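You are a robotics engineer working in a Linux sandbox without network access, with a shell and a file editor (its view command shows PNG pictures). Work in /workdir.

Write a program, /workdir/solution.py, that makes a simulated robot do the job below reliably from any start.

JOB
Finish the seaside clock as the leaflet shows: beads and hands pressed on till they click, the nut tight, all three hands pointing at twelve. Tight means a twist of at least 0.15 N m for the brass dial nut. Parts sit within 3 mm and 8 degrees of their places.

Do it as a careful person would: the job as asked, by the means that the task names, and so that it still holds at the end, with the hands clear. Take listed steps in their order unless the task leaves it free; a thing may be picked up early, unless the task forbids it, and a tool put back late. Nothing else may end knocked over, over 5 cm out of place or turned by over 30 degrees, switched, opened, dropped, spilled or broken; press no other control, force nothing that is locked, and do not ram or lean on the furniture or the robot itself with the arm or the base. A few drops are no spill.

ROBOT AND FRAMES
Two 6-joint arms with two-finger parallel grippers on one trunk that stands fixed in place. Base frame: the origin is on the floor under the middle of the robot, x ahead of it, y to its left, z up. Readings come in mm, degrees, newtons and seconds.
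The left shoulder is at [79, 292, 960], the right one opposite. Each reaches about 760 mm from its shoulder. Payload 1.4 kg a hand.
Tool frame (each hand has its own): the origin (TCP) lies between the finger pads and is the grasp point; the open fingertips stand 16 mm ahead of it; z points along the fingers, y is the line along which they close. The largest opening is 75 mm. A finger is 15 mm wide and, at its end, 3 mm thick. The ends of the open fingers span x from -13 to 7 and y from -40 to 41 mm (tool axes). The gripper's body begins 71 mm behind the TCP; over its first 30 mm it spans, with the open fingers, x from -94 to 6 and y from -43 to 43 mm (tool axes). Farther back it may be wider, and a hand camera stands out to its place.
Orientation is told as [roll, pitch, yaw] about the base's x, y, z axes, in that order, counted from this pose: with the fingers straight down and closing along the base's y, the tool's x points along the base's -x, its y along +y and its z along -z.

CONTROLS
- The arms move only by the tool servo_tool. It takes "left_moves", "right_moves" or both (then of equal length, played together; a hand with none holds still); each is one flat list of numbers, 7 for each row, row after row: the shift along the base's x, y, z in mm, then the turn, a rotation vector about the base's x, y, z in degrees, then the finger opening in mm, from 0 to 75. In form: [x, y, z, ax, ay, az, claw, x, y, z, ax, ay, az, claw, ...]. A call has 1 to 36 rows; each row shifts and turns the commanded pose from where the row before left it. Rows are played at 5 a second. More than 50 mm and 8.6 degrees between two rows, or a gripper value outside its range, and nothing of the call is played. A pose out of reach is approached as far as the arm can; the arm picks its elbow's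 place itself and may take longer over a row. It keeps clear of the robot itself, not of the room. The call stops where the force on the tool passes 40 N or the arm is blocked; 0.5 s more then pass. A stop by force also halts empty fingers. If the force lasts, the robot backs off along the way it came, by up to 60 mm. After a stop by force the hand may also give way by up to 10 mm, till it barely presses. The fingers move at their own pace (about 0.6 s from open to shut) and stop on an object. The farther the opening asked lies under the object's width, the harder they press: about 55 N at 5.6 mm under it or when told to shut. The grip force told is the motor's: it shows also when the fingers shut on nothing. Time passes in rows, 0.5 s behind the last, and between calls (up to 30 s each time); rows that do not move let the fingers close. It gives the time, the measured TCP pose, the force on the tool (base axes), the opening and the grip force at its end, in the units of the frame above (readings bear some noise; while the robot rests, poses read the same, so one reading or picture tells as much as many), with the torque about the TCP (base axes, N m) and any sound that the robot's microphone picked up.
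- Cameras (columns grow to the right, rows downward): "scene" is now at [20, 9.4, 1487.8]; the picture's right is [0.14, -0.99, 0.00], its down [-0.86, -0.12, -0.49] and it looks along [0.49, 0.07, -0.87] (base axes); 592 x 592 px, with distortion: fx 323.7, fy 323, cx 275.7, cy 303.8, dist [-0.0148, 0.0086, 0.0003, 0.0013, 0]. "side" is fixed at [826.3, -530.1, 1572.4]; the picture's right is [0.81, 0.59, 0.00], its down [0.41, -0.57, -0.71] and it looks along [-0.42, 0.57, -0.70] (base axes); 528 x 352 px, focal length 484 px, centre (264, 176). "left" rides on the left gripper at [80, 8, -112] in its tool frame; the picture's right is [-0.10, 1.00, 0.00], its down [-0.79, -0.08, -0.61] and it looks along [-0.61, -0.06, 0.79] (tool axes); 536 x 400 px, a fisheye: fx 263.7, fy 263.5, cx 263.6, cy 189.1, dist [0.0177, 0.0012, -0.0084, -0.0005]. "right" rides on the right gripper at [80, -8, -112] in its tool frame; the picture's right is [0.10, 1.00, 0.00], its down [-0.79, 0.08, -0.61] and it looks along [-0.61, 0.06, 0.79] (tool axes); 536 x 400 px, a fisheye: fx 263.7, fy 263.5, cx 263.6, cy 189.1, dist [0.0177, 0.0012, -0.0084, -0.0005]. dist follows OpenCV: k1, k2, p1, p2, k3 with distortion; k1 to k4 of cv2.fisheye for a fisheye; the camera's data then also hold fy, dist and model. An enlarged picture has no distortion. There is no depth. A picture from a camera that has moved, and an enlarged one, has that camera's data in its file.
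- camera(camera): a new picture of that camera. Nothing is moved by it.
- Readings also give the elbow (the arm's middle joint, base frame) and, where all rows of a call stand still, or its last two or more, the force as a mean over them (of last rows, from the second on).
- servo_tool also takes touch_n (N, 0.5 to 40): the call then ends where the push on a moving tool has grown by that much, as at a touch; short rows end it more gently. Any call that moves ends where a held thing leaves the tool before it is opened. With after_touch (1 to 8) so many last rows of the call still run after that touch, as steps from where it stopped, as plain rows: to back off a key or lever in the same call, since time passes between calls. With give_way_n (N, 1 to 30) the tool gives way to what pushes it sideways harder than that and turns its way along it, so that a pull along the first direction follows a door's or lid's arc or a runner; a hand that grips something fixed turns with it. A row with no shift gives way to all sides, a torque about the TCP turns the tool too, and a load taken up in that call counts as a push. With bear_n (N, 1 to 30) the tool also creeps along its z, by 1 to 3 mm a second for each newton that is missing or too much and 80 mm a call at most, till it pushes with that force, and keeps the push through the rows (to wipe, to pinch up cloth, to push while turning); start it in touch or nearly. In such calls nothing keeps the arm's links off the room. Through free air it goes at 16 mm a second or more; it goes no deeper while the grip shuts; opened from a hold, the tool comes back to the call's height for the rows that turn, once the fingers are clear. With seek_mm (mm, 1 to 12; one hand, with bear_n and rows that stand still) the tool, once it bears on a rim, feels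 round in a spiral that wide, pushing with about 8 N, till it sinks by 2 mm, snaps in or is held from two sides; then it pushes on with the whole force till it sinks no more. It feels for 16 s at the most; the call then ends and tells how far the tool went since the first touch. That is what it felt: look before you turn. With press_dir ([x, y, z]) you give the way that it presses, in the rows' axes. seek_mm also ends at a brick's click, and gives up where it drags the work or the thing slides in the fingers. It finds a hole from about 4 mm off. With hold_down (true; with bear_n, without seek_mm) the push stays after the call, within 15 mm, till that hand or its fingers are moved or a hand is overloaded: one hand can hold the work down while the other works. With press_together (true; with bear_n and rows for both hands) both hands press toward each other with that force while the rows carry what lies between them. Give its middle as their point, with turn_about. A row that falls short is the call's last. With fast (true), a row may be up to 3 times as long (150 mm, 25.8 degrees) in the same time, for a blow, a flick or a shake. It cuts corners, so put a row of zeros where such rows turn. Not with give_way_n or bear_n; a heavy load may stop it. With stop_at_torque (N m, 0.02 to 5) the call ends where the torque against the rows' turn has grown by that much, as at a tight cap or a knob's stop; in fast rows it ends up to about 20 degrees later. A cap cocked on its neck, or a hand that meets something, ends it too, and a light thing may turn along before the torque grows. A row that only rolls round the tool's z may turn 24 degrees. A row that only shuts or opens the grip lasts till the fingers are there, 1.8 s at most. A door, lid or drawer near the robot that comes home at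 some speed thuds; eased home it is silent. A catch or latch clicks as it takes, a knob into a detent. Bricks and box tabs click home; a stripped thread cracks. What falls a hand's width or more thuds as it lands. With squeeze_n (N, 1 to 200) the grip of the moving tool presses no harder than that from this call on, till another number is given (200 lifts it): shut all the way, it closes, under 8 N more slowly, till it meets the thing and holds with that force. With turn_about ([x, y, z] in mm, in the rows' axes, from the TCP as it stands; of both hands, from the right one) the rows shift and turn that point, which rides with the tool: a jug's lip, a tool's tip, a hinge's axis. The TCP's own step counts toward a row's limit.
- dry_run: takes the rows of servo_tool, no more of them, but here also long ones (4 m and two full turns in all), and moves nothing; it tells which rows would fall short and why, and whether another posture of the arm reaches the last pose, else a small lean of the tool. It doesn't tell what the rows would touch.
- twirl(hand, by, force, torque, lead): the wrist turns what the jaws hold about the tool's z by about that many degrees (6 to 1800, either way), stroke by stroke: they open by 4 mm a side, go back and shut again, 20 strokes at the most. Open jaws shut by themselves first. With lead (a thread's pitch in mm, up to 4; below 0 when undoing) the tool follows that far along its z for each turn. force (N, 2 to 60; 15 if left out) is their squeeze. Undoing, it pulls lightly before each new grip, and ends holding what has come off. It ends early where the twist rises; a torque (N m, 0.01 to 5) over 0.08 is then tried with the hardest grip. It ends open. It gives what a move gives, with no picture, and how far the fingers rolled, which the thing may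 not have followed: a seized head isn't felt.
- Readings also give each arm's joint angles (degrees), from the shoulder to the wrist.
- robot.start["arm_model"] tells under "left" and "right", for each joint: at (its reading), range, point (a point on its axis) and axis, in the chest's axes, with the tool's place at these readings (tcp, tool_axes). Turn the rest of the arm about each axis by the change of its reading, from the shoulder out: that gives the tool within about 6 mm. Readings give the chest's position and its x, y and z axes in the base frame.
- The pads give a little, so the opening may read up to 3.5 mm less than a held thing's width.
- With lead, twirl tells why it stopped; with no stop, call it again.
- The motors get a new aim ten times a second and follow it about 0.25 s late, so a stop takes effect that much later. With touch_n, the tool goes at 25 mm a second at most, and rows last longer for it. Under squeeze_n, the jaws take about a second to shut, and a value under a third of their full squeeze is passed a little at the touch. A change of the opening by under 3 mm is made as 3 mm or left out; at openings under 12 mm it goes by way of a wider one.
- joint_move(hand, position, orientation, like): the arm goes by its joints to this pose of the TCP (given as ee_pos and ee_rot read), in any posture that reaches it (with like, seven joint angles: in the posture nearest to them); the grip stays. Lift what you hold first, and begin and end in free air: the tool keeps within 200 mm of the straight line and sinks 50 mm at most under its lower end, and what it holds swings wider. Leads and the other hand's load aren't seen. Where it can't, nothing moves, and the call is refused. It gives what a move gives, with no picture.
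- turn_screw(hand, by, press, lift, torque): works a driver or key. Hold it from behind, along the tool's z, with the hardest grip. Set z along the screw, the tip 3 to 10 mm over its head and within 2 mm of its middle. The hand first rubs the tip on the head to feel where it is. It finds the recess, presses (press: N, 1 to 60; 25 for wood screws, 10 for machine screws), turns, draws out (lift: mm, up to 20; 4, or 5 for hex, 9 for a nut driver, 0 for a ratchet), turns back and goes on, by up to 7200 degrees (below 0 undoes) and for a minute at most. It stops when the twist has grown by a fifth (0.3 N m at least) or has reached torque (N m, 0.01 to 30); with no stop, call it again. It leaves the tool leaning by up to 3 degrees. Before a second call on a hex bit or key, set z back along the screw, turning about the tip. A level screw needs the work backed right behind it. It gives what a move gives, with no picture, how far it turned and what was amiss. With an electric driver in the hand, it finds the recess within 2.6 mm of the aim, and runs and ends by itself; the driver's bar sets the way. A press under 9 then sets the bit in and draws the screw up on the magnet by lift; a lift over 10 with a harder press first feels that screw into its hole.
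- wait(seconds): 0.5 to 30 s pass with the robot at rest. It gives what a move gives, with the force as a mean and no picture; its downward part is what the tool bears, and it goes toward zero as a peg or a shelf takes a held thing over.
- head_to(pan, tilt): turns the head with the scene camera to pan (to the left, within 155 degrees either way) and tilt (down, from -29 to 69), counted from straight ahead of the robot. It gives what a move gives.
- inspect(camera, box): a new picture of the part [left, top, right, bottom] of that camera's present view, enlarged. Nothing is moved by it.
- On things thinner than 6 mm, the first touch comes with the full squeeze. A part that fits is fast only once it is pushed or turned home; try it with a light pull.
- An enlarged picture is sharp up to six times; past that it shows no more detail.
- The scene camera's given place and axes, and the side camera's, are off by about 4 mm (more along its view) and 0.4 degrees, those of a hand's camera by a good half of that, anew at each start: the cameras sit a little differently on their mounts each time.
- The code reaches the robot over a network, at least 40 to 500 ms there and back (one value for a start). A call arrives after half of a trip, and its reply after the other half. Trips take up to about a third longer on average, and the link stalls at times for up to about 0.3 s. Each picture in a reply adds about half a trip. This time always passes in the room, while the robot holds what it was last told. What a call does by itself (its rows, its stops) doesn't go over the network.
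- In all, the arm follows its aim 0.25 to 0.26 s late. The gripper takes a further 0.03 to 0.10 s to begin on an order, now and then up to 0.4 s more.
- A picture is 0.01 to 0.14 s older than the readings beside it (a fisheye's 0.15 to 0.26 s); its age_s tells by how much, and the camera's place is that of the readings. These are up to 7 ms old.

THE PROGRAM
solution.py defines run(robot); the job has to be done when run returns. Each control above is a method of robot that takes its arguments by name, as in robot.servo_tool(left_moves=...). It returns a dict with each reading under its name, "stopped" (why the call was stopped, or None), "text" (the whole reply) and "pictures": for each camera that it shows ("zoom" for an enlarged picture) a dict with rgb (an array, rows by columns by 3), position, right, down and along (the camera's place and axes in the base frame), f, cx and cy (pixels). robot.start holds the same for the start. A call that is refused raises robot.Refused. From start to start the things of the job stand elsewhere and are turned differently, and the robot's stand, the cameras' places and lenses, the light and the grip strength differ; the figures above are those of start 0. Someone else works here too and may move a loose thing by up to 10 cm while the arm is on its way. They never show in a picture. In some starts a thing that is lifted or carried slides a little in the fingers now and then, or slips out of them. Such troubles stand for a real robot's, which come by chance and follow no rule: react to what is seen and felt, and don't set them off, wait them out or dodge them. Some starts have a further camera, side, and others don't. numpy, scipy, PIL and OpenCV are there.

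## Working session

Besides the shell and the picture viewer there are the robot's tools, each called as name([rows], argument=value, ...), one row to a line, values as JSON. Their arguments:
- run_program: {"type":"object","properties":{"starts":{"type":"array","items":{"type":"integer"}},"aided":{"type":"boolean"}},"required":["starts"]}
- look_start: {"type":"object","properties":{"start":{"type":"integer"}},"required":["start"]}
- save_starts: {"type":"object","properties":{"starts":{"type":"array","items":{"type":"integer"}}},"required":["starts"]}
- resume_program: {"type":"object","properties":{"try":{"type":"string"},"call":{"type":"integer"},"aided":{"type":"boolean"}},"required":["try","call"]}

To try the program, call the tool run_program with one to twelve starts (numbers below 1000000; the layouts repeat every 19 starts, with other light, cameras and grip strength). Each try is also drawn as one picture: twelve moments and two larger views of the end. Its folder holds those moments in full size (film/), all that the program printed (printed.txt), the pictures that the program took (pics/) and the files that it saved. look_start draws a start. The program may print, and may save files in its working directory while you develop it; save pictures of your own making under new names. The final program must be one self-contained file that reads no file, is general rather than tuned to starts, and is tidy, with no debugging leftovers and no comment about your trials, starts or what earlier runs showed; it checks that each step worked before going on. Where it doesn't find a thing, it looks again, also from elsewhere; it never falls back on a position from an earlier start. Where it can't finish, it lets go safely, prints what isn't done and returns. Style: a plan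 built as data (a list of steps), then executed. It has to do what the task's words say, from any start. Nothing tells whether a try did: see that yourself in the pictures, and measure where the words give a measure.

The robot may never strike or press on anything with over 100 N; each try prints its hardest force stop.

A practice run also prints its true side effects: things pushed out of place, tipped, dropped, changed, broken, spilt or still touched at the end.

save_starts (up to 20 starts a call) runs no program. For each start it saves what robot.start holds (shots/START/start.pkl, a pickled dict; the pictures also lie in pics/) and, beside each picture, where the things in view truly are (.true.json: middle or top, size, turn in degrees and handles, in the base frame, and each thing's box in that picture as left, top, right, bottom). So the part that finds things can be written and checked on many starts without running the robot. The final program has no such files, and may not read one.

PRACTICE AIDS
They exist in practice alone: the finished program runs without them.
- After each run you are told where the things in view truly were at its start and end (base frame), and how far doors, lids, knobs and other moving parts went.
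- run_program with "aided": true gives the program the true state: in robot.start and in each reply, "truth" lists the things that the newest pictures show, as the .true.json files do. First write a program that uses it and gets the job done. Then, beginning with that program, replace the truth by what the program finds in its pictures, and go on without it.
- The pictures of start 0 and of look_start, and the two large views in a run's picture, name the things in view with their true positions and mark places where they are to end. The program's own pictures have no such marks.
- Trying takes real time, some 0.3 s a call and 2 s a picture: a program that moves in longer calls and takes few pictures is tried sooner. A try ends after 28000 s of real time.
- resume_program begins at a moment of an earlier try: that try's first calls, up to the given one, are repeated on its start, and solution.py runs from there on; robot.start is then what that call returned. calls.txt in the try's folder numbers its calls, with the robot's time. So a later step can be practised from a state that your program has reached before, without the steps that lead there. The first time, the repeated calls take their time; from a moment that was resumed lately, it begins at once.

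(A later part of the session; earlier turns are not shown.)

```bash
cd /workdir && cat src/d_parts.py
```

```text
# ------------------------------------------------------------------- parts

Kind = namedtuple("Kind", "name shape colour flower")
Part = namedtuple("Part", "kind T score")

BEAD = Shape(8.85, 8.8, 3.0, through=False, seam=5.4, dome=2.2)
RED = Kind("red bead", BEAD, (195, 48, 48), (225, 220, 210))
YELLOW = Kind("yellow bead", BEAD, (215, 180, 45), (215, 110, 42))
PINK = Kind("pink bead", BEAD, (215, 125, 165), (110, 60, 150))
WHITE = Kind("white bead", BEAD, (220, 218, 214), (75, 110, 200))
COLLAR = Kind("collar", Shape(16.9, 6.0, 4.7), (220, 218, 214), None)
NUT = Kind("nut", Shape(12.0, 8.0, 4.3), (175, 138, 60), None)
HOUR = Kind("hour hand", Shape(7.3, 5.8, 3.5, blade=[(7, 3.1), (32, 4.45), (46.3, 0.5)]), (50, 51, 56), None)
MINUTE = Kind("minute hand", Shape(6.8, 5.8, 2.5, blade=[(7, 2.35), (45, 3.35), (66, 0.5)]), (50, 51, 56), None)
SECOND = Kind("second hand", Shape(6.38, 5.7, 1.7, through=False, blade=[(6, 0.9), (46, 1.3), (67.5, 0.5)]),
              (185, 42, 42), None)
KINDS = (RED, YELLOW, PINK, WHITE, COLLAR, NUT, HOUR, MINUTE, SECOND)

LEANING = [turn(level(heading) * lean) for lean, headings in (
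    (25, range(0, 360, 45)), (52, range(0, 360, 24)), (90, range(0, 180, 18))) for heading in headings]
SURE, LIKELY = 0.55, 0.33
FLAT = 12.0


def middle_of(part):
    return apply(part.T, part.kind.shape.middle)


def lean_of(part):
    return angle_between(part.T[:3, 2], UP)


def lies_flat(part):
    return not FLAT < lean_of(part) < 180 - FLAT


def alike(part, other):
    """Whether two parts lie the same way."""
    axes = (2,) if part.kind.shape.round else (0, 2)
    return lies_flat(part) == lies_flat(other) and all(angle_between(part.T[:3, k], other.T[:3, k]) < 20 for k in axes)


def likeness(rgb, colour, light):
    """How well pixels agree with a colour, in light or shade: from 0 to 1."""
    logs, own = np.log(rgb + 4.0), np.log(np.array(colour) + 4.0)
    hues, hue = logs - logs.mean(-1, keepdims=True), own - own.mean()
    depth = np.clip(hues @ hue / (hue @ hue), 0.65, 1.3)
    alike = np.exp(-0.5 * np.sum((hues - depth[..., None] * hue) ** 2, -1) / 0.17 ** 2)
    shade = (rgb.max(-1) / light) / (max(colour) / 200.0)
    return np.where(rgb.min(-1) > 245, 0.6, alike * (shade > 0.3) * (shade < 2.6))


def colour_score(view, kind, T):
    light, scores = np.percentile(view.rgb[::8, ::8].max(-1), 70), []
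    face_up = kind.flower and (view.eye - T[:3, 3]) @ T[:3, 2] > 0
    colours = kind.colour, kind.colour, kind.flower if face_up else kind.colour
    for points, colour in zip(kind.shape.marks(T, view.eye), colours):
        if len(points):
            scores.append(likeness(view.sample(points[None])[0], colour, light).mean())
    return float(np.mean(scores))


def at_height(T, local, eye, z):
    """T, moved along the line of sight till its local point has this height."""
    point = apply(T, local)
    return shifted(T, (point - eye) * (z - point[2]) / (point[2] - eye[2]))


class Finder:
    """Tells which parts an enlarged picture shows, and how they lie on the ground under them."""

    def __init__(self, view, point, ground):
        self.view, self.point, self.ground = view, point, ground
        self.edges = Edges(view, point, 3)

    def _rest(self, shape, T):
        for _ in range(2):
            hull = apply(T, shape.hull)
            foot = hull[hull[:, 2] < hull[:, 2].min() + 2.5].mean(0)
            T = at_height(T, shape.middle, self.view.eye, self.ground(foot) + shape.drop(T[:3, :3]))
        return T

    def _readings(self, shape, T, kinds):
        """Every way to take a round outline: as each kind, either way up."""
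        for flip in (0, 180):
            axes = T[:3, :3] @ turn([flip, 0, 0])
            if shape.reversible and axes[2, 2] < 0:
                continue
            S = self._rest(shape.hub, pinned(apply(T, shape.middle), shape.middle, axes))
            if max(colour_score(self.view, kind, S) for kind in kinds) < 0.25:
                continue
            if not shape.round:
                S = max((S @ pose([0, 0, 0], turn([0, 0, spin])) for spin in np.arange(0, 360, 2.5)),
                        key=lambda spun: self.edges.score(shape, spun))
            S = self.edges.refine(shape, S, np.diag([3, 3, 3, 8, 8, 8]), (1.0, 0.7, 0.5, 0.35))
            if shape.reversible and S[2, 2] < 0:
                S = S @ pose(2 * shape.middle, turn([180, 0, 0]))
            outline = self.edges.score(shape, S) * (1.0 if shape.round or S[2, 2] > 0 else 0.8)
            for kind in kinds:
                yield Part(kind, S, outline * min(1.0, 0.1 + colour_score(self.view, kind, S)))

    def recognise(self, point, kinds, reach, leaning=False):
        """The likeliest part within reach of a point, or None."""
        parts = []
        for shape in dict.fromkeys(kind.shape for kind in kinds):
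            found = [self.edges.search(shape.hub, self._rest(shape.hub, pinned(point, shape.middle, axes)), reach)
                     for axes in [np.eye(3)] + LEANING * leaning]
            for score, T in found[:1] + sorted(found[1:], key=lambda entry: -entry[0])[:3]:
                if score > 0.2:
                    parts += self._readings(shape, T, [kind for kind in kinds if kind.shape is shape])
        return max((part for part in parts if part.score > LIKELY), key=lambda part: part.score, default=None)

    def _blobs(self, radius):
        """Spots that differ from what is round them, each with the kinds whose colour it has."""
        span = np.arange(-radius - 25, radius + 25.1)
        grid = level_grid(self.point[0] + span, self.point[1] + span, self.point[2])
        rgb = self.view.sample(grid)
        light = np.percentile(rgb.max(-1), 70)
        odd = np.abs(blur(rgb, 0.8) - cv2.medianBlur(rgb, 61)).max(-1) / light
        mass = blur(np.minimum(odd, 0.2), 4)
        peaks = (mass == ndimage.maximum_filter(mass, 15)) & (mass > 0.05)
        for i, j in np.argwhere(peaks & self.view.inside(self.view.project(grid), 8)):
            near = np.s_[max(i - 12, 0):i + 13, max(j - 12, 0):j + 13]
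            pixels = rgb[near][odd[near] > 0.04]
            yield grid[i, j], [kind for kind in KINDS if likeness(pixels, kind.colour, light).sum() > 25]

    def everything(self, radius, leaning=()):
        """All parts in the picture; those of the given kinds also where they do not lie flat."""
        parts = []
        for point, kinds in self._blobs(radius):
            if any(part.score > SURE and level_distance(middle_of(part), point) < part.kind.shape.radius + 5
                   for part in parts):
                continue
            flat, odd = self.recognise(point, kinds, 13), [kind for kind in kinds if kind in leaning]
            tipped = self.recognise(point, odd, 9, True) if flat is None or flat.score < SURE else None
            parts += [part for part in (flat, tipped) if part]
        return parts


def distinct(parts):
    """Of parts that lie in one place, the first."""
    kept = []
    for part in parts:
        if all(level_distance(middle_of(part), middle_of(other)) > 0.7 * (part.kind.shape.radius + other.kind.shape.radius)
               for other in kept):
            kept.append(part)
    return kept
```

```bash
cd /workdir && cat src/e_arm.py
```

```text
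# ------------------------------------------------------------------- arms

TIP_CORNER = np.array([6.3, 1.5, 15.3])
FINGER_END = np.array([[7, 0, 14.5], [6.5, 0, 15.6], [5.5, 0, 16], [-4, 0, 16], [-5.5, 0, 15.3], [-35, 0, -10]])
# Cuts through a finger: z, x of its back and its thickness.
FINGER_CUTS = np.array([[-71, -90, 35], [-27, -52, 15], [-12, -36, 8], [15.3, -5, 3]])
TRAVEL_Z = 835.0


def finger_cut(z, side, opening, count=2):
    """Points on the inner and outer face of a finger, in the tool's frame."""
    back, thickness = (np.interp(z, FINGER_CUTS[:, 0], column) for column in FINGER_CUTS.T[1:])
    return [(x, side * (opening / 2 + y), z) for x in np.linspace(back, 6.5, count) for y in (0, thickness)]


def tool_heading(hand, T):
    """The heading of a tool pose, counted so that it does not jump within the wrist's range."""
    outward = radial(hand, T[:3, 3])[0]
    return outward + wrap(heading_of(T[:3, 1]) - 90 - outward)


def tool_tilt(axes):
    return float(np.degrees(np.arcsin(-axes[2, 0])))


def aloft(T):
    return shifted(T, UP * max(TRAVEL_Z - T[2, 3], 0))


def jacobian(hand, q, point):
    """mm and degrees that a tool point moves for each degree of each joint."""
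    frames = chain(hand, q)
    at = apply(frames[-1], point)
    axes = [F[:3, :3] @ a for F, a in zip(frames, JOINT_AXES)]
    return np.array([np.r_[np.radians(np.cross(a, at - F[:3, 3])), a] for a, F in zip(axes, frames)]).T


class Link:
    """The robot, its newest readings and what it has heard."""

    def __init__(self, robot):
        self.robot, self.readings, self.heard = robot, robot.start, ""
        self.lenses = {name: View(p) for name, p in robot.start["pictures"].items()}

    def call(self, control, **arguments):
        reply = getattr(self.robot, control)(**arguments)
        self.heard += reply.get("heard") or ""
        if control == "servo_tool":
            self.readings = reply
        return reply

    def wide(self, camera):
        return View(self.call("camera", camera=camera)["pictures"][camera])

    def enlarge(self, camera, T, point, radius):
        """An enlarged picture of a ball round a point, from a camera whose pose is T."""
        lens = self.lenses[camera]
        h, w = lens.rgb.shape[:2]
        half = np.clip(lens.f[0] * np.arctan(radius / np.linalg.norm(point - T[:3, 3])), 30, 135)
        u, v = np.clip(lens.project(point, T), half, [w - half, h - half])
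        box = [int(u - half), int(v - half), int(u + half), int(v + half)]
        return View(self.call("inspect", camera=camera, box=box)["pictures"]["zoom"])


class Arm:
    """One arm: where it truly is, learnt from pictures of the dial, and how to get it somewhere."""

    PLAY = np.array([0.2, 0.03, 0.0, 0.0, 0.05, 0.05])
    STICTION = np.array([0.18, 0.7, 0.3, 0.18, 0.25, 0.25])
    JITTER = np.array([0.1, 0.12, 0.14, 0.15, 0.1, 0.1])
    STIFFNESS = np.array([80.0, 80.0, 80.0, 10.0, 10.0, 10.0])
    # joint offsets, shift of the foot, shift and turn of the hand, sag of the shoulder
    SPREAD = np.array([2.0] * 6 + [10.0, 10.0, 4.0] + [2.0] * 3 + [0.3] * 3 + [0.5])

    def __init__(self, link, hand):
        self.link, self.hand = link, hand
        self.q = joints_for(hand, self._read())[0]
        self.links, self.lead, self.stiction = self.q.copy(), np.zeros(6), self.STICTION.copy()
        self.mount = inverse(self._read()) @ link.lenses[hand].T
        self.claw = min(self.opening, 75.0)
        self.errors, self.sightings, self.last_miss = np.zeros(len(self.SPREAD)), [], None
        self.unreached = []

    def reading(self, name):
        return self.link.readings[f"{self.hand}_{name}"]

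    def _read(self):
        R = Rotation.from_euler("xyz", self.reading("ee_rot"), degrees=True).as_matrix()
        return pose(self.reading("ee_pos"), R @ TOOL_DOWN)

    def _model(self, q, errors):
        sag = np.array([0, errors[15] * np.sin(np.radians(q[1])), 0, 0, 0, 0])
        T = forward(self.hand, q + errors[:6] + sag) @ pose(errors[9:12], turn(errors[12:15]))
        return shifted(T, errors[6:9])

    def tool_at(self, q):
        T = self._model(q, self.errors)
        if self.last_miss is None:
            return T
        where, miss = self.last_miss
        return stepped(T, miss * np.exp(-np.sum((T[:3, 3] - where) ** 2) / 150.0 ** 2))

    @property
    def tool(self):
        return self.tool_at(self.links)

    @property
    def camera(self):
        return self.tool @ self.mount

    @property
    def opening(self):
        return self.reading("grip_width")

    def joints_to(self, goal, rounds=4):
        """The joint readings at which the tool truly has this pose, and the spare length of the arm."""
        aim = goal
        for _ in range(rounds):
            q = joints_for(self.hand, aim)[0]
            aim = (goal @ inverse(self.tool_at(q))) @ forward(self.hand, q)
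        return joints_for(self.hand, aim)

    def learn(self, T):
        """Take in a true pose of the tool."""
        scale = np.array([0.7] * 3 + [0.15] * 3)

        def misfit(errors):
            rows = [difference(seen, self._model(q, errors)) / scale for q, seen in self.sightings]
            return np.concatenate(rows + [errors / self.SPREAD])

        if all(np.abs(self.links - q).max() > 8 for q, _ in self.sightings):
            self.sightings.append((self.links.copy(), T))
            self.errors = least_squares(misfit, self.errors, loss="soft_l1", x_scale=self.SPREAD, max_nfev=6).x
        self.last_miss = T[:3, 3], difference(T, self._model(self.links, self.errors))

    def correct(self, shift):
        """Take in that the tool is by so much beside where it was thought to be."""
        T = shifted(self.tool, shift)
        self.last_miss = T[:3, 3], difference(T, self._model(self.links, self.errors))

    def look(self, point, radius):
        view = self.link.enlarge(self.hand, self.camera, point, radius)
        view.T = self.camera
        for side in (-1, 1):
            cuts = [view.project(finger_cut(z, side, self.opening), self.mount) for z in FINGER_CUTS[:, 0]]
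            view.blinds += [np.vstack(pair) for pair in zip(cuts, cuts[1:])]
        return view

    def sight(self, dial, reach, settled=True):
        """Find the hand's true pose from the dial's print; once the arm is known, a wide miss is the dial's move."""
        camera = dial.locate(self.look(dial.centre, 100 + reach), self.camera, reach)
        if camera is None:
            return False
        on_dial = inverse(dial.T) @ camera @ inverse(self.mount)
        told = self._model(self.links, self.errors) @ inverse(on_dial)
        drift = difference(told, dial.T)
        if settled and (np.hypot(*drift[:2]) > 5 or abs(drift[5]) > 1.5):
            dial.T = stepped(dial.T, drift * [1, 1, 0, 0, 0, 1])
        self.learn(dial.T @ on_dial)
        return True

    def _tip_ray(self, view, side, opening):
        """The line of sight, in the tool's frame, that grazes a fingertip."""
        Z, Y = np.meshgrid(np.arange(28, -4, -0.1), side * (opening / 2 + np.arange(-9, 14, 0.1)), indexing="ij")
        grid = np.stack([np.full(Z.shape, TIP_CORNER[0]), Y, Z], -1)
        shade = blur(view.sample(grid, T=self.mount).max(-1), 1.5)
        limit = (np.percentile(shade[-40:], 15) + np.median(shade[:80])) / 2
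        labels, _ = ndimage.label(ndimage.binary_opening(shade < limit, iterations=3))
        finger = labels == np.argmax(np.bincount(labels[-1], minlength=2)[1:]) + 1
        rows = np.flatnonzero(finger.any(1))
        if len(rows) < 20:
            return None
        return unit(grid[rows[0], int(round(np.flatnonzero(finger[rows[12]]).mean()))] - self.mount[:3, 3])

    def measure_mount(self):
        """Find where the camera sits relative to the fingertips."""
        rays, tips = [], []
        for claw in (72, 20, 60, 35, 66, 46):
            opening = self.grip(claw, rows=3)
            view = self.look(apply(self.tool, [5, 0, 12]), opening / 2 + 16)
            for side in (-1, 1):
                ray = self._tip_ray(view, side, opening)
                if ray is not None:
                    rays.append(ray)
                    tips.append(TIP_CORNER * [1, side, 1] + [0, side * opening / 2, 0])
            if len(rays) >= 6:
                fit = least_squares(lambda eye: np.cross(rays, tips - eye).ravel(), self.mount[:3, 3],
                                    loss="cauchy", f_scale=0.2)
                if np.sum(np.linalg.norm(fit.fun.reshape(-1, 3), axis=1) < 0.3) >= 5:
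                    self.mount[:3, 3] = fit.x
                    return
        raise Trouble(f"the {self.hand} camera does not show the fingertips")

    # Motion. The command leads the motors by their stiction or load, and the motors lead the links by their play.

    def follow(self):
        """Take in the newest readings; gives how far the motors went."""
        q = joints_for(self.hand, self._read())[0]
        moved, self.q = q - self.q, q
        self.links = np.clip(self.links, q - self.PLAY, q + self.PLAY)
        return moved

    def _send(self, legs, speed, rest=1, **options):
        """Change the joints' command leg by leg; the last leg is a straight line of the tool."""
        command, steps = self.q + self.lead, []
        for leg in legs:
            first, command = forward(self.hand, command), command + leg
            whole = difference(forward(self.hand, command), first)
            count = int(np.ceil(max(np.linalg.norm(whole[:3]) / speed, np.linalg.norm(whole[3:]) / 6.0, 1e-3)))
            steps += [whole / count] * count
        steps += [np.zeros(6)] * rest
        self.lead = self.lead + np.sum(legs, 0)
        for k in range(0, len(steps), 36):
            rows = [float(x) for step in steps[k:k + 36] for x in (*step, self.claw)]
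            reply = self.link.call("servo_tool", **{f"{self.hand}_moves": rows}, **options)
            self.lead = self.lead - self.follow()
            stop = reply["stopped"] or next((key for key in reply if "out of reach" in key), None)
            if stop:
                self.lead = np.zeros(6)
                if "left the tool" in stop:
                    raise Trouble(f"the part slipped from the {self.hand} hand")
                raise Stopped(f"the {self.hand} arm was stopped: {stop}")

    def drive(self, change, speed=30.0, touching=False, **options):
        """Turn the links by so much, and keep the other joints still."""
        way = np.sign(change)
        play = way * self.PLAY - (self.q - self.links)
        way_of_motor = np.where(way == 0, np.sign(play) * (np.abs(play) > 0.12), way)
        take_up = play * (way_of_motor != 0) + way_of_motor * self.stiction - self.lead
        reversed_ = way_of_motor * self.lead < -0.3 * self.stiction
        self._send([take_up + change] if np.abs(change).max() < 3 else [take_up, change], speed, **options)
        if touching:
            return
        excess = (self.lead - way_of_motor * self.stiction) * (way_of_motor != 0)
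        if np.abs(change).max() > 5:
            self.lead = np.clip(self.lead - excess, -self.stiction, self.stiction)
        else:
            wider = np.clip(self.stiction + 0.25 * way_of_motor * excess * reversed_,
                            0.5 * self.STICTION, 2.0 * self.STICTION)
            self.lead = self.lead - 0.6 * excess + way_of_motor * (wider - self.stiction)
            self.stiction = wider

    def move(self, goal, **options):
        change = self.joints_to(goal)[0] - self.links
        self.drive(np.where(np.abs(change) > 0.1, change, 0.0), **options)

    def load_lead(self, q, point, force):
        """How far the command has to lead the joints for a push straight down at a tool point."""
        return np.degrees(-np.degrees(jacobian(self.hand, q, point)[2]) / 1000 * force / self.STIFFNESS)

    def trace(self, poses, point=np.zeros(3), force=0.0, speed=30.0, **options):
        """Lead the tool through a row of poses in one go, pushing down at a tool point all the while."""
        links, command, legs = self.links, self.q + self.lead, []
        slack = command - links - self.load_lead(links, point, force)
        for T in poses:
            goal = self.joints_to(T)[0]
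            slack = np.where(np.abs(goal - links) > 0.1, np.sign(goal - links) * (self.PLAY + self.stiction), slack)
            links = goal
            legs.append(links + slack + self.load_lead(links, point, force) - command)
            command = command + legs[-1]
        self._send(legs, speed, **options)
        if not force:
            self.lead = np.clip(slack, -self.stiction, self.stiction)

    def travel(self, goal):
        """Go up, across and down to a pose."""
        ends = [aloft(self.tool), aloft(goal)]
        halfway = np.mean([[*T[:3, 3], tool_heading(self.hand, T), tool_tilt(T)] for T in ends], 0)
        try:
            self.trace([ends[0], pose(halfway[:3], attitude(halfway[3], max(halfway[4], 0))), ends[1], goal])
        except Stopped:
            self.unreached.append(goal)
            raise

    def sinking(self, point):
        """How a tool point moves for each mm that the shoulder alone lowers it, and the degrees that this takes."""
        way = jacobian(self.hand, self.links, point)[:3, 1]
        return way / -way[2], 1 / -way[2]

    def settle(self, goal, point, within=0.4, height=0.6, slant=-UP, tries=10):
        """Bring a tool point near its place in the goal pose, stirring as few joints as will do."""
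        W = np.diag(1 / np.array([within, within, height, 1.5, 1.5, 1.5]))
        W[:2, 2] = slant[:2] / within
        for attempt in range(tries + 1):
            now = self.tool
            miss = W @ np.r_[apply(goal, point) - apply(now, point), difference(goal, now)[3:]]
            if max(np.hypot(*miss[:2]), abs(miss[2]), np.linalg.norm(miss[3:])) < 1 + 0.05 * attempt:
                return True
            if attempt == tries:
                return False
            J, best = W @ jacobian(self.hand, self.links, point), (np.inf,)
            for mask in range(1, 64):
                used = [j for j in range(6) if mask >> j & 1]
                change = np.zeros(6)
                change[used] = np.linalg.solve(J[:, used].T @ J[:, used] + 0.1 * np.eye(len(used)), J[:, used].T @ miss)
                doubt = (change != 0) * (self.JITTER + 0.1 * self.stiction + 0.5 * self.PLAY)
                cost = np.sum((miss - J @ change) ** 2) + np.sum((J * doubt) ** 2)
                if cost < best[0]:
                    best = cost, change
            self.drive(best[1], speed=10.0)

    def sink(self, point, depth):
        """Lower a tool point with the shoulder alone, onto whatever lies under it."""
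        self.drive(np.eye(6)[1] * self.sinking(point)[1] * depth, speed=2.5, touching=True)

    def press(self, point, force, rest=2):
        """Push straight down at a tool point that already bears on something; no force lets the arm go slack."""
        lead = self.load_lead(self.links, point, force)
        lead += np.sign(lead) * self.stiction * (np.abs(lead) > 0.1)
        self._send([lead - self.lead], 15.0, rest)

    def grip(self, opening, rows=1, **options):
        """Set the fingers; gives the opening that they reach."""
        self.claw = float(opening)
        self._send([], 1.0, rows, **options)
        return self.opening
```

```bash
cd /workdir && cat src/f_bench.py src/g_plan.py
```

```text
# -------------------------------------------------------------------- plan

Post = namedtuple("Post", "name foot ledges")
ARBOR = Post("the arbor", np.zeros(3), (30.8, 27.3, 21.0, 14.0))
PINS = {hour: Post(f"the pin at {hour}", pin_foot(hour), (PIN_HEIGHT,)) for hour in range(1, 13)}
POSTS = (ARBOR, *PINS.values())


class Step(namedtuple("Step", "kind post seat fastening")):
    """A part goes over a post till its underside is at the height of its seat, and is then made fast."""

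    @property
    def pose(self):
        return pose(self.post.foot + UP * self.seat)

    def __str__(self):
        return f"the {self.kind.name} on {self.post.name}"


PLAN = [
    Step(RED, PINS[12], 0.0, "click"),
    *(Step(YELLOW, PINS[hour], 0.0, "click") for hour in (3, 6, 9)),
    *(Step(PINK, PINS[hour], 0.0, "click") for hour in (1, 5, 7, 11)),
    *(Step(WHITE, PINS[hour], 0.0, "click") for hour in (2, 4, 8, 10)),
    Step(COLLAR, ARBOR, 0.0, None),
    Step(NUT, ARBOR, 10.5, "screw"),
    Step(HOUR, ARBOR, 15.0, "click"),
    Step(MINUTE, ARBOR, 21.3, "click"),
    Step(SECOND, ARBOR, 27.5, "click"),
]


# ------------------------------------------------------------------- bench

def block(x0, x1, y0, y1, top):
    return (x0 + x1) / 2, (y0 + y1) / 2, (x1 - x0) / 2, (y1 - y0) / 2, 0.0, top


def disc(centre, radius, top):
    return centre[0], centre[1], 0.0, 0.0, radius, top


def beside(solids, points):
    """Level distance of each point from each block or disc; below zero inside it."""
    over = np.abs(np.asarray(points)[..., None, :2] - solids[:, :2]) - solids[:, 2:4]
    return np.linalg.norm(np.maximum(over, 0), axis=-1) + np.minimum(over.max(-1), 0) - solids[:, 4]


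def clearance(solids, points):
    """How far points are from the nearest solid, which is taken to be a little wider than it is."""
    return np.hypot(np.maximum(beside(solids, points) - 2, 0), np.maximum(points[:, 2:] - solids[:, 5], 0)).min(1)


# The work place, in the frame of the dial as it first stands: table, board, the collar's stand and the hands' rails.
SURFACES = np.array([block(-225, 160, -595, 595, 740), block(-175, 125, -340, 340, 751), disc((-106, 272), 10, 758)]
                    + [block(-24, 62, y - 4.5, y + 4.5, 759) for y in (166, 231, 296)])
# The leaflet, the shelf and the wall.
FURNITURE = np.array([block(165, 400, -200, 200, 1050), block(-900, 900, -900, -600, 1500),
                      block(-900, 900, 640, 900, 1500)])
ROBOT_BASE = np.array([block(-300, 162, -420, 420, 862)])


class Bench:
    """What stands and lies round the dial."""

    def __init__(self, dial):
        self.dial, self.frame = dial, shifted(dial.T, -DIAL_Z * UP)
        self.loose, self.fitted, self.empty_spots = [], [], []
        self.update()

    def local(self, points):
        return apply(inverse(self.frame), points)

    def fitted_parts(self):
        return [part._replace(T=self.dial.T @ part.T) for part in self.fitted]

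    def update(self):
        """Gather the solids anew."""
        self.surfaces = np.vstack([SURFACES, disc(self.local(self.dial.centre), DIAL_RADIUS, DIAL_Z)])
        things = [disc(self.local(apply(self.dial.T, post.foot)), 3, DIAL_Z + post.ledges[0]) for post in POSTS]
        for part in self.loose + self.fitted_parts():
            shape, T = part.kind.shape, inverse(self.frame) @ part.T
            things.append(disc(apply(T, shape.middle), shape.radius, apply(T, shape.hub.hull)[:, 2].max()))
        self.things = np.array(things)

    def ground(self, point):
        """The height of the surface under a point."""
        return self.surfaces[beside(self.surfaces, self.local(point)) < 4, 5].max(initial=SURFACES[0, 5])

    def rested(self, part, eye):
        """A sighted part, moved along the line of sight onto the likeliest surface, and levelled if it lies flat."""
        shape, axes, middle = part.kind.shape, part.T[:3, :3], middle_of(part)
        if lies_flat(part):
            axes = swing(axes[:, 2], UP * np.sign(axes[2, 2])) @ axes
        drop, choices = shape.hub.drop(axes), []
        for top in {self.ground(point) for point in [middle, *(middle + 14 * circle(8))]}:
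            T = at_height(pinned(middle, shape.middle, axes), shape.middle, eye, top + drop)
            borne = self.ground(apply(T, shape.middle)) == top or not lies_flat(part)
            choices.append((abs(top + drop - middle[2]) + 12 * (not borne), T))
        return part._replace(T=min(choices, key=lambda choice: choice[0])[1])

    def clearance(self, points, target):
        """How far points are from everything but the things at the target."""
        others = self.things[level_distance(self.things[:, :3], self.local(target)) > 7]
        return clearance(np.vstack([self.surfaces, FURNITURE, others]), self.local(points))

    def free_spots(self, room):
        """Places on the board or table with so much level, free room round them."""
        spots = level_grid(np.arange(-140, 111, 25), np.arange(-475, 476, 25), 0).reshape(-1, 3)
        edges = beside(self.surfaces, spots)
        free = (np.abs(edges[:, :2]).min(1) > room) & (edges[:, 2:].min(1) > room + 10)
        spots = apply(self.frame, spots[free & (beside(self.things, spots).min(1) > room + 10)])
        return [np.array([*spot[:2], self.ground(spot)]) for spot in spots]

    def note(self, parts, eye, sure=False):
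        """Take in sighted parts; sure sightings replace what was thought to lie there."""
        parts = [self.rested(part, eye) for part in sorted(parts, key=lambda part: -part.score)
                 if beside(SURFACES[:1], self.local(middle_of(part)))[0] < 0
                 and (sure or all(level_distance(middle_of(part), spot) > 10 for spot in self.empty_spots))]
        ranked = parts + self.loose if sure else sorted(parts + self.loose, key=lambda part: -part.score)
        self.loose = [part for part in distinct(ranked)
                      if all(level_distance(middle_of(part), middle_of(other)) > other.kind.shape.radius + 3
                             for other in self.fitted_parts())]
        self.update()

    def forget(self, part):
        self.loose = [other for other in self.loose if level_distance(middle_of(other), middle_of(part)) > 6]
        self.update()


# ------------------------------------------------------------------ grasps

Way = namedtuple("Way", "cost arm grip goal")
NO_WAY = Way(np.inf, None, None, None)
TILTS = range(-36, 45, 4)
FINGER_ROOM = 12.0


def cheapest(ways):
    return min(ways, key=lambda way: way.cost, default=NO_WAY)


def as_held(part, tool):
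    return part._replace(T=inverse(tool) @ part.T)


class Grip(namedtuple("Grip", "heading tilt pinch", defaults=[None])):
    """How the fingers meet a part. In a tight place they pinch it with their corners, from deep (0) to barely (1)."""

    @property
    def axes(self):
        return attitude(self.heading, self.tilt)

    @property
    def point(self):
        """The point of the fingers' ends that goes beside the part's middle."""
        return np.array([np.clip(1 + self.tilt / 7.5, -3, 5) if self.pinch is None else -4, 0, 16])

    def width(self, part):
        return np.ptp(apply(part.T, part.kind.shape.hub.hull) @ self.axes[:, 1])

    def on(self, part):
        """The tool's pose on a part."""
        shape, axes, point = part.kind.shape.hub, self.axes, self.point
        by_faces = abs(axes[:, 1] @ part.T[:3, 2]) > 0.7
        highest = shape.radius / 2 if by_faces else abs(part.T[2, 2]) * shape.height / 2 - 2.3
        tips = np.interp(self.pinch or 0, [0, 1], [-0.45 * shape.drop(part.T[:3, :3]), highest])
        return pinned(middle_of(part) + UP * (tips - ((FINGER_END - point) @ axes[2]).min()), point, axes)


@lru_cache
def tool_outline(width):
    """Points on the tool, both open and shut on this width, and the room that each of them needs."""
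    fingers = [point for z in (15.3, 13, 10, 6, 0, -8, -16, -27, -45, -71) for side in (-1, 1)
               for opening in (width, width + FINGER_ROOM) for point in finger_cut(z, side, opening, 4)]
    body = [(x, y, z) for x in (-94, -44, 6) for y in (-80, 0, 80) for z in (-75, -110)]
    camera = np.vstack([circle(8), circle(8)[:, [0, 2, 1]]]) * 22 + [80, 0, -112]
    points = np.vstack([fingers, body, camera])
    return points, np.interp(points[:, 2], [-71, 5], [6.0, 0.5])


def strain(arm, bench, T, width):
    """What speaks against a tool pose; infinite where it is out of reach or the tool would touch something."""
    if joints_for(arm.hand, T)[1] < -15:
        return np.inf
    cost = ((tool_tilt(T) - 12) / 20) ** 2
    for goal in (aloft(T), T):
        q, spare = arm.joints_to(goal, 1)
        room = min((q - JOINT_LOW).min(), (JOINT_HIGH - q).min())
        if spare < 3 or room < 3:
            return np.inf
        cost += 5 / spare + (5 / room) ** 2 + (q[5] / 90) ** 2 + (q[4] / 40) ** 2
    points, needs = tool_outline(round(width))
    gap = np.min([bench.clearance(apply(T, points), apply(T, [0, 0, 16])),
                  clearance(ROBOT_BASE, apply(T, points) - arm.errors[6:9]),
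                  clearance(ROBOT_BASE, apply(forward(arm.hand, q), points))] / needs)
    cost += sum(30 * np.exp(-np.sum((difference(T, goal) / [20, 20, 60, 8, 8, 8]) ** 2)) for goal in arm.unreached)
    return cost + 3 / gap ** 2 if gap > 1 else np.inf


def headings_for(arm, point, step=15):
    return radial(arm.hand, point)[0] + step * np.arange(-(105 // step), 105 // step + 1)


def grip_headings(arm, part, tilt):
    """The headings in which the fingers can close on a part, each with what speaks against it."""
    if not part.kind.shape.round:
        return [(heading_of(part.T[:3, 0]) + side + offset, (offset / 30) ** 2 + side / 180)
                for side in (0, 180) for offset in range(-45, 46, 9) if abs(offset) <= max(20 + tilt, 20)]
    if lies_flat(part):
        return [(heading, 0.0) for heading in headings_for(arm, middle_of(part))]
    sides = (0, 180, 90, 270) if abs(lean_of(part) - 90) < FLAT else (0, 180)
    return [(heading_of(part.T[:3, 2]) + side + offset, (offset / 6) ** 2)
            for side in sides for offset in (-20, -10, 0, 10, 20)]


def ways_to_take(arm, bench, part, pinch=None):
    """The grips in which an arm can take a part; of those that hold it alike, only the best."""
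    ways = []
    for tilt in TILTS:
        grips = [(Grip(heading, tilt, pinch), cost) for heading, cost in grip_headings(arm, part, tilt)]
        found = [Way(cost + strain(arm, bench, grip.on(part), grip.width(part)), arm, grip, None) for grip, cost in grips]
        ways += [cheapest(found)] if part.kind.shape.round and lies_flat(part) else found
    return [way for way in ways if way.cost < np.inf]


def way_to_seat(arm, bench, load, step):
    """The best way to put a held part on its post; the goal is the part's pose in the dial's frame."""
    seat = bench.dial.T @ step.pose
    spins = [0.0]
    if load.kind.shape.round:
        spins = headings_for(arm, seat[:3, 3]) - tool_heading(arm.hand, seat @ inverse(load.T))
    ways = []
    for spin in spins:
        goal = step.pose @ pose([0, 0, 0], turn([0, 0, spin]))
        T = shifted(bench.dial.T @ goal @ inverse(load.T), 3 * UP)
        ways.append(Way(strain(arm, bench, T, 2 * load.kind.shape.radius), arm, None, goal))
    return cheapest(ways)


def resting_places(arm, bench, part, taker):
    """For each tilt of the tool, the best free spot at which an arm can put a part down for the taker."""
    def bother(spot):
        return (sum(((radial(one.hand, spot)[1] - 330) / 60) ** 2 for one in (arm, taker))
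                + (max(340 - spot[0], 0) / 40) ** 2 + level_distance(spot, middle_of(part)) / 200)

    def way(spot, grip):
        T = grip.on(part._replace(T=pose(spot)))
        return Way(bother(spot) + strain(arm, bench, T, 2 * part.kind.shape.radius), arm, grip, spot)

    spots = []
    for spot in sorted(bench.free_spots(np.abs(part.kind.shape.hull).max() + 18), key=bother):
        if len(spots) < 5 and all(level_distance(spot, other) > 40 for other in spots):
            spots.append(spot)
    places = [cheapest(way(spot, Grip(heading, tilt)) for spot in spots for heading in headings_for(arm, spot, 35))
              for tilt in TILTS]
    return [place for place in places if place.cost < np.inf]


def way_to_rest(places, load):
    """The place at which a held part comes to lie best: upright, or else on its side, or else upside down."""
    def awkwardness(place):
        lean = angle_between(place.grip.axes @ load.T[:3, 2], UP)
        return min((lean / 8) ** 2, 20 + ((lean - 90) / 5) ** 2, 45 + ((180 - lean) / 8) ** 2)

    return cheapest(place._replace(cost=place.cost + awkwardness(place)) for place in places)


def way_to_fetch(arms, bench, part, step, relay_cost):
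    """How to take a part, and the arm that is to have it next. A way with no goal means: lay it down better first."""
    seated = part._replace(T=bench.dial.T @ step.pose)
    ideal = cheapest(way for arm in arms for way in ways_to_take(arm, bench, seated))
    for pinch in (None, 0, 0.5, 1):
        takes = sorted((way for arm in arms for way in ways_to_take(arm, bench, part, pinch)), key=lambda way: way.cost)
        if takes:
            break
    if not takes or ideal.cost == np.inf:
        raise Trouble(f"the {part.kind.name} or its place is out of reach")
    direct = NO_WAY
    for take in takes if lean_of(part) < FLAT and pinch is None else ():
        if take.cost + ideal.cost < direct.cost:
            seating = way_to_seat(take.arm, bench, as_held(part, take.grip.on(part)), step)
            direct = cheapest([direct, take._replace(cost=take.cost + seating.cost, goal=seating.goal)])
    if direct.cost < takes[0].cost + ideal.cost + relay_cost:
        return direct, direct.arm
    relays = []
    for arm in {take.arm for take in takes}:
        places = resting_places(arm, bench, part, ideal.arm if lean_of(part) < FLAT else arm)
        relays += [take._replace(cost=take.cost + way_to_rest(places, as_held(part, take.grip.on(part))).cost)
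                   for take in takes if take.arm is arm]
    way = cheapest(relays) if cheapest(relays).cost < np.inf else direct
    if way.cost == np.inf:
        raise Trouble(f"there is no room to lay the {part.kind.name} down")
    return way, ideal.arm if lean_of(part) < FLAT else way.arm


def widest_stroke(arms, bench, part):
    """The grip from which a seated part can be turned farthest clockwise; the goal is that angle."""
    ways = []
    for arm, tilt in itertools.product(arms, range(0, 41, 5)):
        outward, half = radial(arm.hand, middle_of(part))[0], 0
        while half < 80 and all(strain(arm, bench, Grip(outward + side * (half + 10), tilt).on(part),
                                       2 * part.kind.shape.radius) < 4.5 for side in (-1, 1)):
            half += 10
        if half:
            ways.append(Way(tilt - half, arm, Grip(outward + half, tilt), 2 * half))
    if not ways:
        raise Trouble(f"the {part.kind.name} is out of reach")
    return cheapest(ways)
```

```bash
cd /workdir && cat src/h_job.py
```

```text
# --------------------------------------------------------------------- job

# How far a part may be from where it is thought to be: mm along and degrees about x, y and z.
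ON_GROUND = np.diag([4.0, 4.0, 0.25, 0.3, 0.3, 5.0])
BY_SIZE = np.diag([8.0, 8.0, 8.0, 0.3, 0.3, 5.0])
IN_HAND = np.diag([0.5, 0.5, 1.5, 2.0, 2.0, 3.0])
ON_POST = np.diag([0.15, 0.15, 3.0, 1.0, 1.0, 5.0])
NUDGES = [(0, 0), (0, 0), (0, 0), (0.9, 0), (-0.9, 0), (0, 0.8), (0, -0.8), (1.7, 0), (-1.7, 0), (0, 0)]
PUSHES = (6, 9, 12, 16, 20, 24, 28, 31)
ATTEMPTS = 6


def station(arm, outward, reach, z, tilt):
    """A tool pose on an arm's own side, at this bearing and distance from its foot."""
    heading = outward if arm.hand == "left" else -outward
    return pose([*(SHOULDER[arm.hand] + level(heading) * reach)[:2], z], attitude(heading, tilt))


class Job:
    """Carries out the steps of the plan."""

    def __init__(self, robot):
        self.link = Link(robot)
        self.arms = [Arm(self.link, hand) for hand in HANDS]
        self.arm, self.load, self.dial, self.bench = None, None, None, None
        self.scene, self.scene_error = None, None

    # Getting ready

    def prepare(self):
        for arm in self.arms:
            self.use(arm)
            arm.move(station(arm, 10, 240, 930, 10))
            arm.measure_mount()
        self.use(None)
        self.find_dial()
        self.bench = Bench(self.dial)
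        for arm in self.arms:
            self.use(arm)
            self.calibrate()

    def use(self, arm):
        """Make this arm the working one; the other gets out of its way and out of the scene camera's."""
        if self.arm not in (None, arm):
            self.arm.travel(station(self.arm, 35, 190, 1000, 5))
        self.arm = arm

    def find_dial(self):
        for head in (None, (0, 60), (20, 55), (-20, 55), (0, 45)):
            if head:
                self.link.call("head_to", pan=head[0], tilt=head[1])
            wide = self.link.wide("scene")
            rough = spot_dial(wide)
            if rough is None:
                continue
            self.scene, view = wide.T, self.link.enlarge("scene", wide.T, rough, 115)
            if self.dial:
                view.T = self.scene_error @ view.T
                if self.dial.follow(view, rough):
                    return
                continue
            told = view.T
            try:
                self.dial = Dial(view, rough)
            except Trouble:
                continue
            self.scene_error = view.T @ inverse(told)
            return
        raise Trouble("the dial is not to be seen")

    def calibrate(self):
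        """Learn the arm's errors by sighting the dial from a fan of poses."""
        arm, side = self.arm, 1 if self.arm.hand == "left" else -1
        bearing, distance = radial(arm.hand, self.dial.centre)
        arm.claw = 75.0
        for reach, height, tilt, aside, glance in (
                (min(distance - 20, 480), 110, 15, 0, 0), (max(distance - 230, 280), 120, 25, 0, 0),
                (min(distance - 40, 430), 90, 10, 0, 25), (min(distance - 40, 420), 110, 15, 25, -25),
                (300, 110, 20, 40, -35), (325, 65, -22, 0, 0)):
            point = SHOULDER[arm.hand] + level(bearing + side * aside) * reach
            arm.move(pose([*point[:2], DIAL_Z + height], attitude(bearing + side * glance, tilt)))
            arm.sight(self.dial, 14 if arm.sightings else 40, settled=False)
        if len(arm.sightings) < 3:
            raise Trouble(f"the {arm.hand} camera does not show the dial")

    # Looking

    def sight(self):
        if not (self.arm.sight(self.dial, 8) or self.arm.sight(self.dial, 30)):
            raise Trouble("the dial is not where it was")

    def scene_view(self, point, radius):
        view = self.link.enlarge("scene", self.scene, apply(inverse(self.scene_error), point), radius)
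        view.T = self.scene_error @ view.T
        return view

    def scene_tiles(self, xs, ys):
        self.use(None)
        points = apply(self.bench.frame, level_grid(xs, ys, 757).reshape(-1, 3))
        return [Finder(self.scene_view(point, 125), point, self.bench.ground) for point in points]

    def peer_at(self, point, kind):
        """Take in what lies round a point, with a hand's camera."""
        ways = [Way(strain(arm, self.bench, T, 60), arm, None, T) for arm in self.arms
                for heading in headings_for(arm, point, 35) for tilt in (-28, -16, -4, 8, 20, 32)
                for T in [pinned(point, np.array([-25, 0, 75]), attitude(heading, tilt))]]
        way = cheapest(ways)
        if way.cost < np.inf:
            self.use(way.arm)
            self.arm.claw = 75.0
            self.arm.travel(way.goal)
            finder = Finder(self.arm.look(point, 110), point, self.bench.ground)
            self.bench.note(finder.everything(90, [kind]), finder.view.eye, sure=True)

    def searches(self, kind):
        """Ever wider looks for a kind of part."""
        for ys in ((-360, -180, 0, 160, 300), (-520, 480)):
            tiles = self.scene_tiles((-125, 50), ys)
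            for leaning in ([], [kind]):
                parts = [part for tile in tiles for part in tile.everything(125, leaning)]
                yield self.bench.note(parts, tiles[0].view.eye)
        doubtful = [middle_of(part) for part in self.bench.loose if part.score < SURE and part.kind.shape is kind.shape]
        sweep = level_grid((-170, -50, 70), np.arange(-420, 421, 120), 750).reshape(-1, 3)
        for point in [*doubtful, *apply(self.bench.frame, sweep)]:
            yield self.peer_at(point, kind)

    def find(self, step):
        """The handiest loose part for a step."""
        def bother(part):
            return level_distance(middle_of(part), apply(self.dial.T, step.post.foot)) + 3 * lean_of(part) - 300 * part.score

        for _ in itertools.chain([None], self.searches(step.kind)):
            parts = [part for part in self.bench.loose if part.kind is step.kind]
            if parts:
                return min(parts, key=bother)
        raise Trouble(f"no {step.kind.name} is to be seen")

    def refit(self, part, doubt, reach):
        """A part as the hand's camera shows it, near where it is thought to be."""
        shape, middle = part.kind.shape, middle_of(part)
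        view = self.arm.look(middle, shape.radius + reach + 4)
        T = Edges(view, middle, 3).search(shape.hub, part.T, reach)[1]
        ray = unit(T[:3, 3] - view.eye)
        miss, along = np.array([T[:3, 3] - part.T[:3, 3], ray]) / np.diag(doubt)[:3]
        edges = Edges(view, middle, 8)
        T = edges.refine(shape.hub, shifted(T, -ray * (miss @ along) / (along @ along)), doubt)
        score = edges.score(shape.hub, T)
        if not shape.round:
            middle = apply(T, shape.blade[-1] / 2)
            edges = Edges(self.arm.look(middle, shape.blade[-1, 0] / 2 + 15), middle, 4)
            spins = {spin: T @ pose([0, 0, 0], turn([0, 0, spin])) for spin in np.arange(-30, 30.1, 0.5)}
            T = spins[max(spins, key=lambda spin: edges.score(shape, spins[spin]) - 0.002 * abs(spin))]
        return Part(part.kind, T, score)

    def examine(self, part):
        """Look closely at a loose part; gives what truly lies there, or None."""
        middle, shape = middle_of(part), part.kind.shape
        finder = Finder(self.arm.look(middle, np.abs(shape.hull).max() + 22), middle, self.bench.ground)
        kinds = [kind for kind in KINDS if kind.shape is shape]
        seen = finder.recognise(middle, kinds, 16)
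        if seen is None or seen.score < SURE or not lies_flat(part):
            seen = finder.recognise(middle, kinds, 16, True)
        self.bench.forget(part)
        if seen is None:
            self.bench.empty_spots.append(middle)
            return None
        self.bench.note([seen], finder.view.eye, sure=True)
        rested = self.bench.rested(seen, finder.view.eye)
        sized = Edges(finder.view, middle, 8).refine(shape.hub, rested.T, BY_SIZE, (0.7, 0.5, 0.35, 0.35, 0.25, 0.25))
        error = apply(sized, shape.middle)[2] - middle_of(rested)[2]
        error -= np.clip(error, -1.2, 1.2)
        self.arm.correct(-error * UP)
        return rested._replace(T=at_height(shifted(rested.T, -error * UP), shape.middle, self.arm.camera[:3, 3],
                                           middle_of(rested)[2]))

    def on_post(self, step):
        """The step's part if it is on its post, or None."""
        self.sight()
        shape, seat = step.kind.shape, self.dial.T @ step.pose
        low = -5.0 if step.fastening == "screw" else 0.0
        view = self.arm.look(seat[:3, 3], shape.radius + 12 + step.post.ledges[0] - step.seat)
        edges = Edges(view, seat[:3, 3], 3)
        poses = [shifted(seat, UP * z) for z in np.arange(low - 1, step.post.ledges[0] - step.seat + 1, 0.4)]
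        T = max(poses, key=lambda T: edges.search(shape.hub, T, 0.6)[0] * colour_score(view, step.kind, T))
        part = self.refit(Part(step.kind, T, 0.0), ON_POST, 1.5)
        return part if part.score * (0.1 + colour_score(view, step.kind, part.T)) > 0.25 else None

    # Handling

    @property
    def carried(self):
        return self.load._replace(T=self.arm.tool @ self.load.T)

    def check_load(self):
        """See how the part sits in the fingers by now."""
        seen = self.refit(self.carried, IN_HAND, 6)
        if self.arm.opening < 4 or seen.score < 0.15:
            raise Trouble(f"the {seen.kind.name} is not in the fingers as it was")
        self.load = as_held(seen, self.arm.tool)

    def shut_on(self, part, grip):
        if abs(self.arm.grip(0, rows=2) + 1.5 - grip.width(part)) > 3.5:
            raise Trouble(f"the fingers did not shut on the {part.kind.name}")
        self.load = as_held(part, self.arm.tool)

    def pick(self, part, grip):
        """Take up a loose part; tells whether it lay as it was thought to."""
        arm = self.arm
        arm.claw = min(grip.width(part) + 2.5 * FINGER_ROOM, 75.0)
        arm.travel(shifted(grip.on(part), 28 * UP))
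        expected, part = part, self.examine(part)
        if part is None or part.kind is not expected.kind or not alike(part, expected):
            return False
        arm.claw = grip.width(part) + FINGER_ROOM
        arm.move(shifted(grip.on(part), 16 * UP), speed=10)
        arm.move(shifted(grip.on(part), 2 * UP), speed=6)
        for _ in range(4):
            arm.settle(grip.on(part), grip.point, within=0.9, height=0.7, tries=4)
            part = self.refit(part, ON_GROUND, 5)
            if part.score < 0.2:
                raise Trouble(f"the {part.kind.name} is not between the fingers")
            miss = apply(arm.tool, grip.point) - apply(grip.on(part), grip.point)
            if np.hypot(*miss[:2]) < 2 and abs(miss[2]) < 1.2:
                break
        self.shut_on(part, grip)
        self.load = as_held(self.refit(part, ON_GROUND, 3), arm.tool)
        self.bench.forget(part)
        arm.move(shifted(arm.tool, 14 * UP), speed=5)
        return True

    def let_go(self):
        self.load = None
        self.arm.grip(min(self.arm.opening + FINGER_ROOM, 75.0), rows=2)

    def withdraw(self):
        self.arm.move(shifted(self.arm.tool, 22 * UP), speed=8)

    def put_down(self, taker):
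        """Lay the held part on a free spot, as nearly upright as the wrist allows."""
        arm, shape = self.arm, self.load.kind.shape
        way = way_to_rest(resting_places(arm, self.bench, self.carried, taker), self.load)
        if way.cost == np.inf:
            raise Trouble(f"there is no room to put the {self.load.kind.name} down")

        def resting():
            T = pinned(way.goal, middle_of(self.load), way.grip.axes)
            lowest = min(apply(T @ self.load.T, shape.hull)[:, 2].min(), apply(T, FINGER_END)[:, 2].min() - 1)
            return shifted(T, UP * (way.goal[2] - lowest))

        arm.travel(shifted(resting(), 12 * UP))
        self.check_load()
        arm.move(resting(), speed=4)
        part = self.carried
        self.let_go()
        self.withdraw()
        self.examine(part)

    def fetch(self, step):
        """Get a part for the step into the fingers, turning it over or passing it to the other arm as needed."""
        relay_cost = 4.0
        for _ in range(14):
            part = self.find(step)
            way, taker = way_to_fetch(self.arms, self.bench, part, step, relay_cost)
            self.use(way.arm)
            if not self.pick(part, way.grip):
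                continue
            if way.goal is not None:
                return
            self.put_down(taker)
            relay_cost *= 2
        raise Trouble(f"the {step.kind.name} cannot be got into a grip that fits")

    def thread(self, step):
        """Lower the held part over its post, down to its seat."""
        arm, way = self.arm, way_to_seat(self.arm, self.bench, self.load, step)
        if way.cost == np.inf:
            raise Trouble(f"{step.post.name} is out of reach in this grip")
        ledges = np.array([z - step.seat for z in step.post.ledges if z > step.seat + 2])
        ledge = ledges[0]

        def over(offset):
            return shifted(self.dial.T @ way.goal @ inverse(self.load.T), offset)

        arm.travel(over(UP * (ledge + 14)))
        self.sight()
        self.check_load()
        for nudge in NUDGES:
            point = self.load.T[:3, 3]
            slant = arm.sinking(point)[0]
            hover = UP * ledge - 2.5 * slant + turn([0, 0, tool_heading(arm.hand, arm.tool)]) @ [*nudge, 0]
            arm.settle(over(hover), point, within=1.0, height=1.0, slant=slant, tries=4)
            self.sight()
            arm.settle(over(hover), point, within=0.35, height=1.2, slant=slant)
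            arm.sink(point, 6.5)
            if ledge > 6.5:
                arm.drive(arm.joints_to(over(0 * UP))[0] - arm.links, speed=3, touching=True)
            arm.press(point, 3)
            self.sight()
            self.check_load()
            height = self.carried.T[2, 3] - DIAL_Z - step.seat
            arm.press(point, 0)
            if height < 0.5 * ledges[-1] or self.clicked:
                return
            ledge, T = ledges[np.argmin(np.abs(ledges - height))], self.carried.T
            rests = at_height(T, np.zeros(3), arm.camera[:3, 3], T[2, 3] + ledge - height)
            self.load = as_held(self.load._replace(T=rests), arm.tool)
            arm.move(shifted(arm.tool, 3 * UP), speed=3)
        raise Trouble(f"the {step.kind.name} does not go over {step.post.name}")

    # Making fast

    @property
    def clicked(self):
        return "snap" in self.link.heard

    def take_again(self, part, grip):
        """Shut the fingers on a part that is on its post."""
        self.arm.settle(grip.on(part), grip.point, within=1.0, height=0.8, tries=6)
        self.shut_on(part, grip)

    def turned(self, angles):
        """The tool's pose, turned about the arbor by each of these angles."""
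        axis = self.dial.centre
        return [pinned(axis, axis, turn([0, 0, angle])) @ self.arm.tool for angle in angles]

    def click(self, step):
        """Point the part at twelve if it has a blade, and press it home, harder and harder, till it clicks."""
        arm = self.arm
        for _ in range(5):
            part = self.seated(step)
            askew = 0.0 if part.kind.shape.round else wrap(heading_of(part.T[:3, 0]) - self.dial.heading)
            if self.clicked and abs(askew) < 3:
                return
            self.take_again(part, Grip(tool_heading(arm.hand, arm.tool), tool_tilt(arm.tool)))
            point = self.load.T[:3, 3]
            if abs(askew) > 2.5:
                arm.trace(self.turned(np.linspace(0, -askew, int(abs(askew) / 2) + 2)[1:]))
            else:
                for force in itertools.takewhile(lambda _: not self.clicked, PUSHES):
                    arm.press(point, force)
                arm.press(point, 0)
            self.let_go()
        raise Trouble(f"the {step.kind.name} did not click")

    def seated(self, step):
        part = self.on_post(step)
        if part is None or part.T[2, 3] - DIAL_Z > step.seat + 2.2:
            raise Trouble(f"the {step.kind.name} does not sit on {step.post.name}")
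        return part

    def screw(self, step):
        """Turn the nut down, stroke by stroke, till it is tight."""
        part = self.seated(step)
        way = widest_stroke(self.arms, self.bench, part)
        self.use(way.arm)
        arm, grip, sweep = way.arm, way.grip, way.goal
        arm.claw = grip.width(part) + FINGER_ROOM
        arm.travel(shifted(grip.on(part), 4 * UP))
        say('STROKE', arm.hand, grip, sweep)
        def tq(tag): say('TQ',tag,'hd %.1f'%tool_heading(arm.hand, arm.tool),arm.reading('wrist_torque'),arm.reading('force'),arm.lead,arm.opening)
        for _ in range(45):
            self.take_again(self.seated(step), grip)
            point = self.load.T[:3, 3]
            poses = self.turned(-np.arange(3, sweep + 1, 3))
            arm.press(point, 10); tq('start')
            try:
                for k in range(0,len(poses),20):
                    arm.trace(poses[k:k+20], point, 10, stop_at_torque=0.3); tq('leg')
            except Stopped:
                tq('stop'); arm.grip(0,rows=3); tq('rest'); self.sight(); arm.press(point,10); tq('pressed')
                for T in self.turned(-np.arange(2,31,2)):
                    arm.trace([T],point,10); tq('more')
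                    if abs(arm.reading('wrist_torque')[2])>1.0: break
                self.sight(); arm.press(point,0); self.let_go()
                if self.seated(step).T[2,3]-DIAL_Z<7: return
            arm.press(point, 0)
            if self.load: self.let_go()
            headings = np.linspace(tool_heading(arm.hand, arm.tool), grip.heading, 12)
            arm.trace([shifted(grip._replace(heading=heading).on(part), 2 * UP) for heading in headings])
        raise Trouble("the nut does not get tight")

    def carry_out(self, step):
        self.link.heard = ""
        self.fetch(step)
        self.thread(step)
        self.let_go()
        if step.fastening:
            getattr(self, step.fastening)(step)
        self.withdraw()
        self.bench.fitted.append(as_held(self.seated(step), self.dial.T))
        self.bench.update()
```

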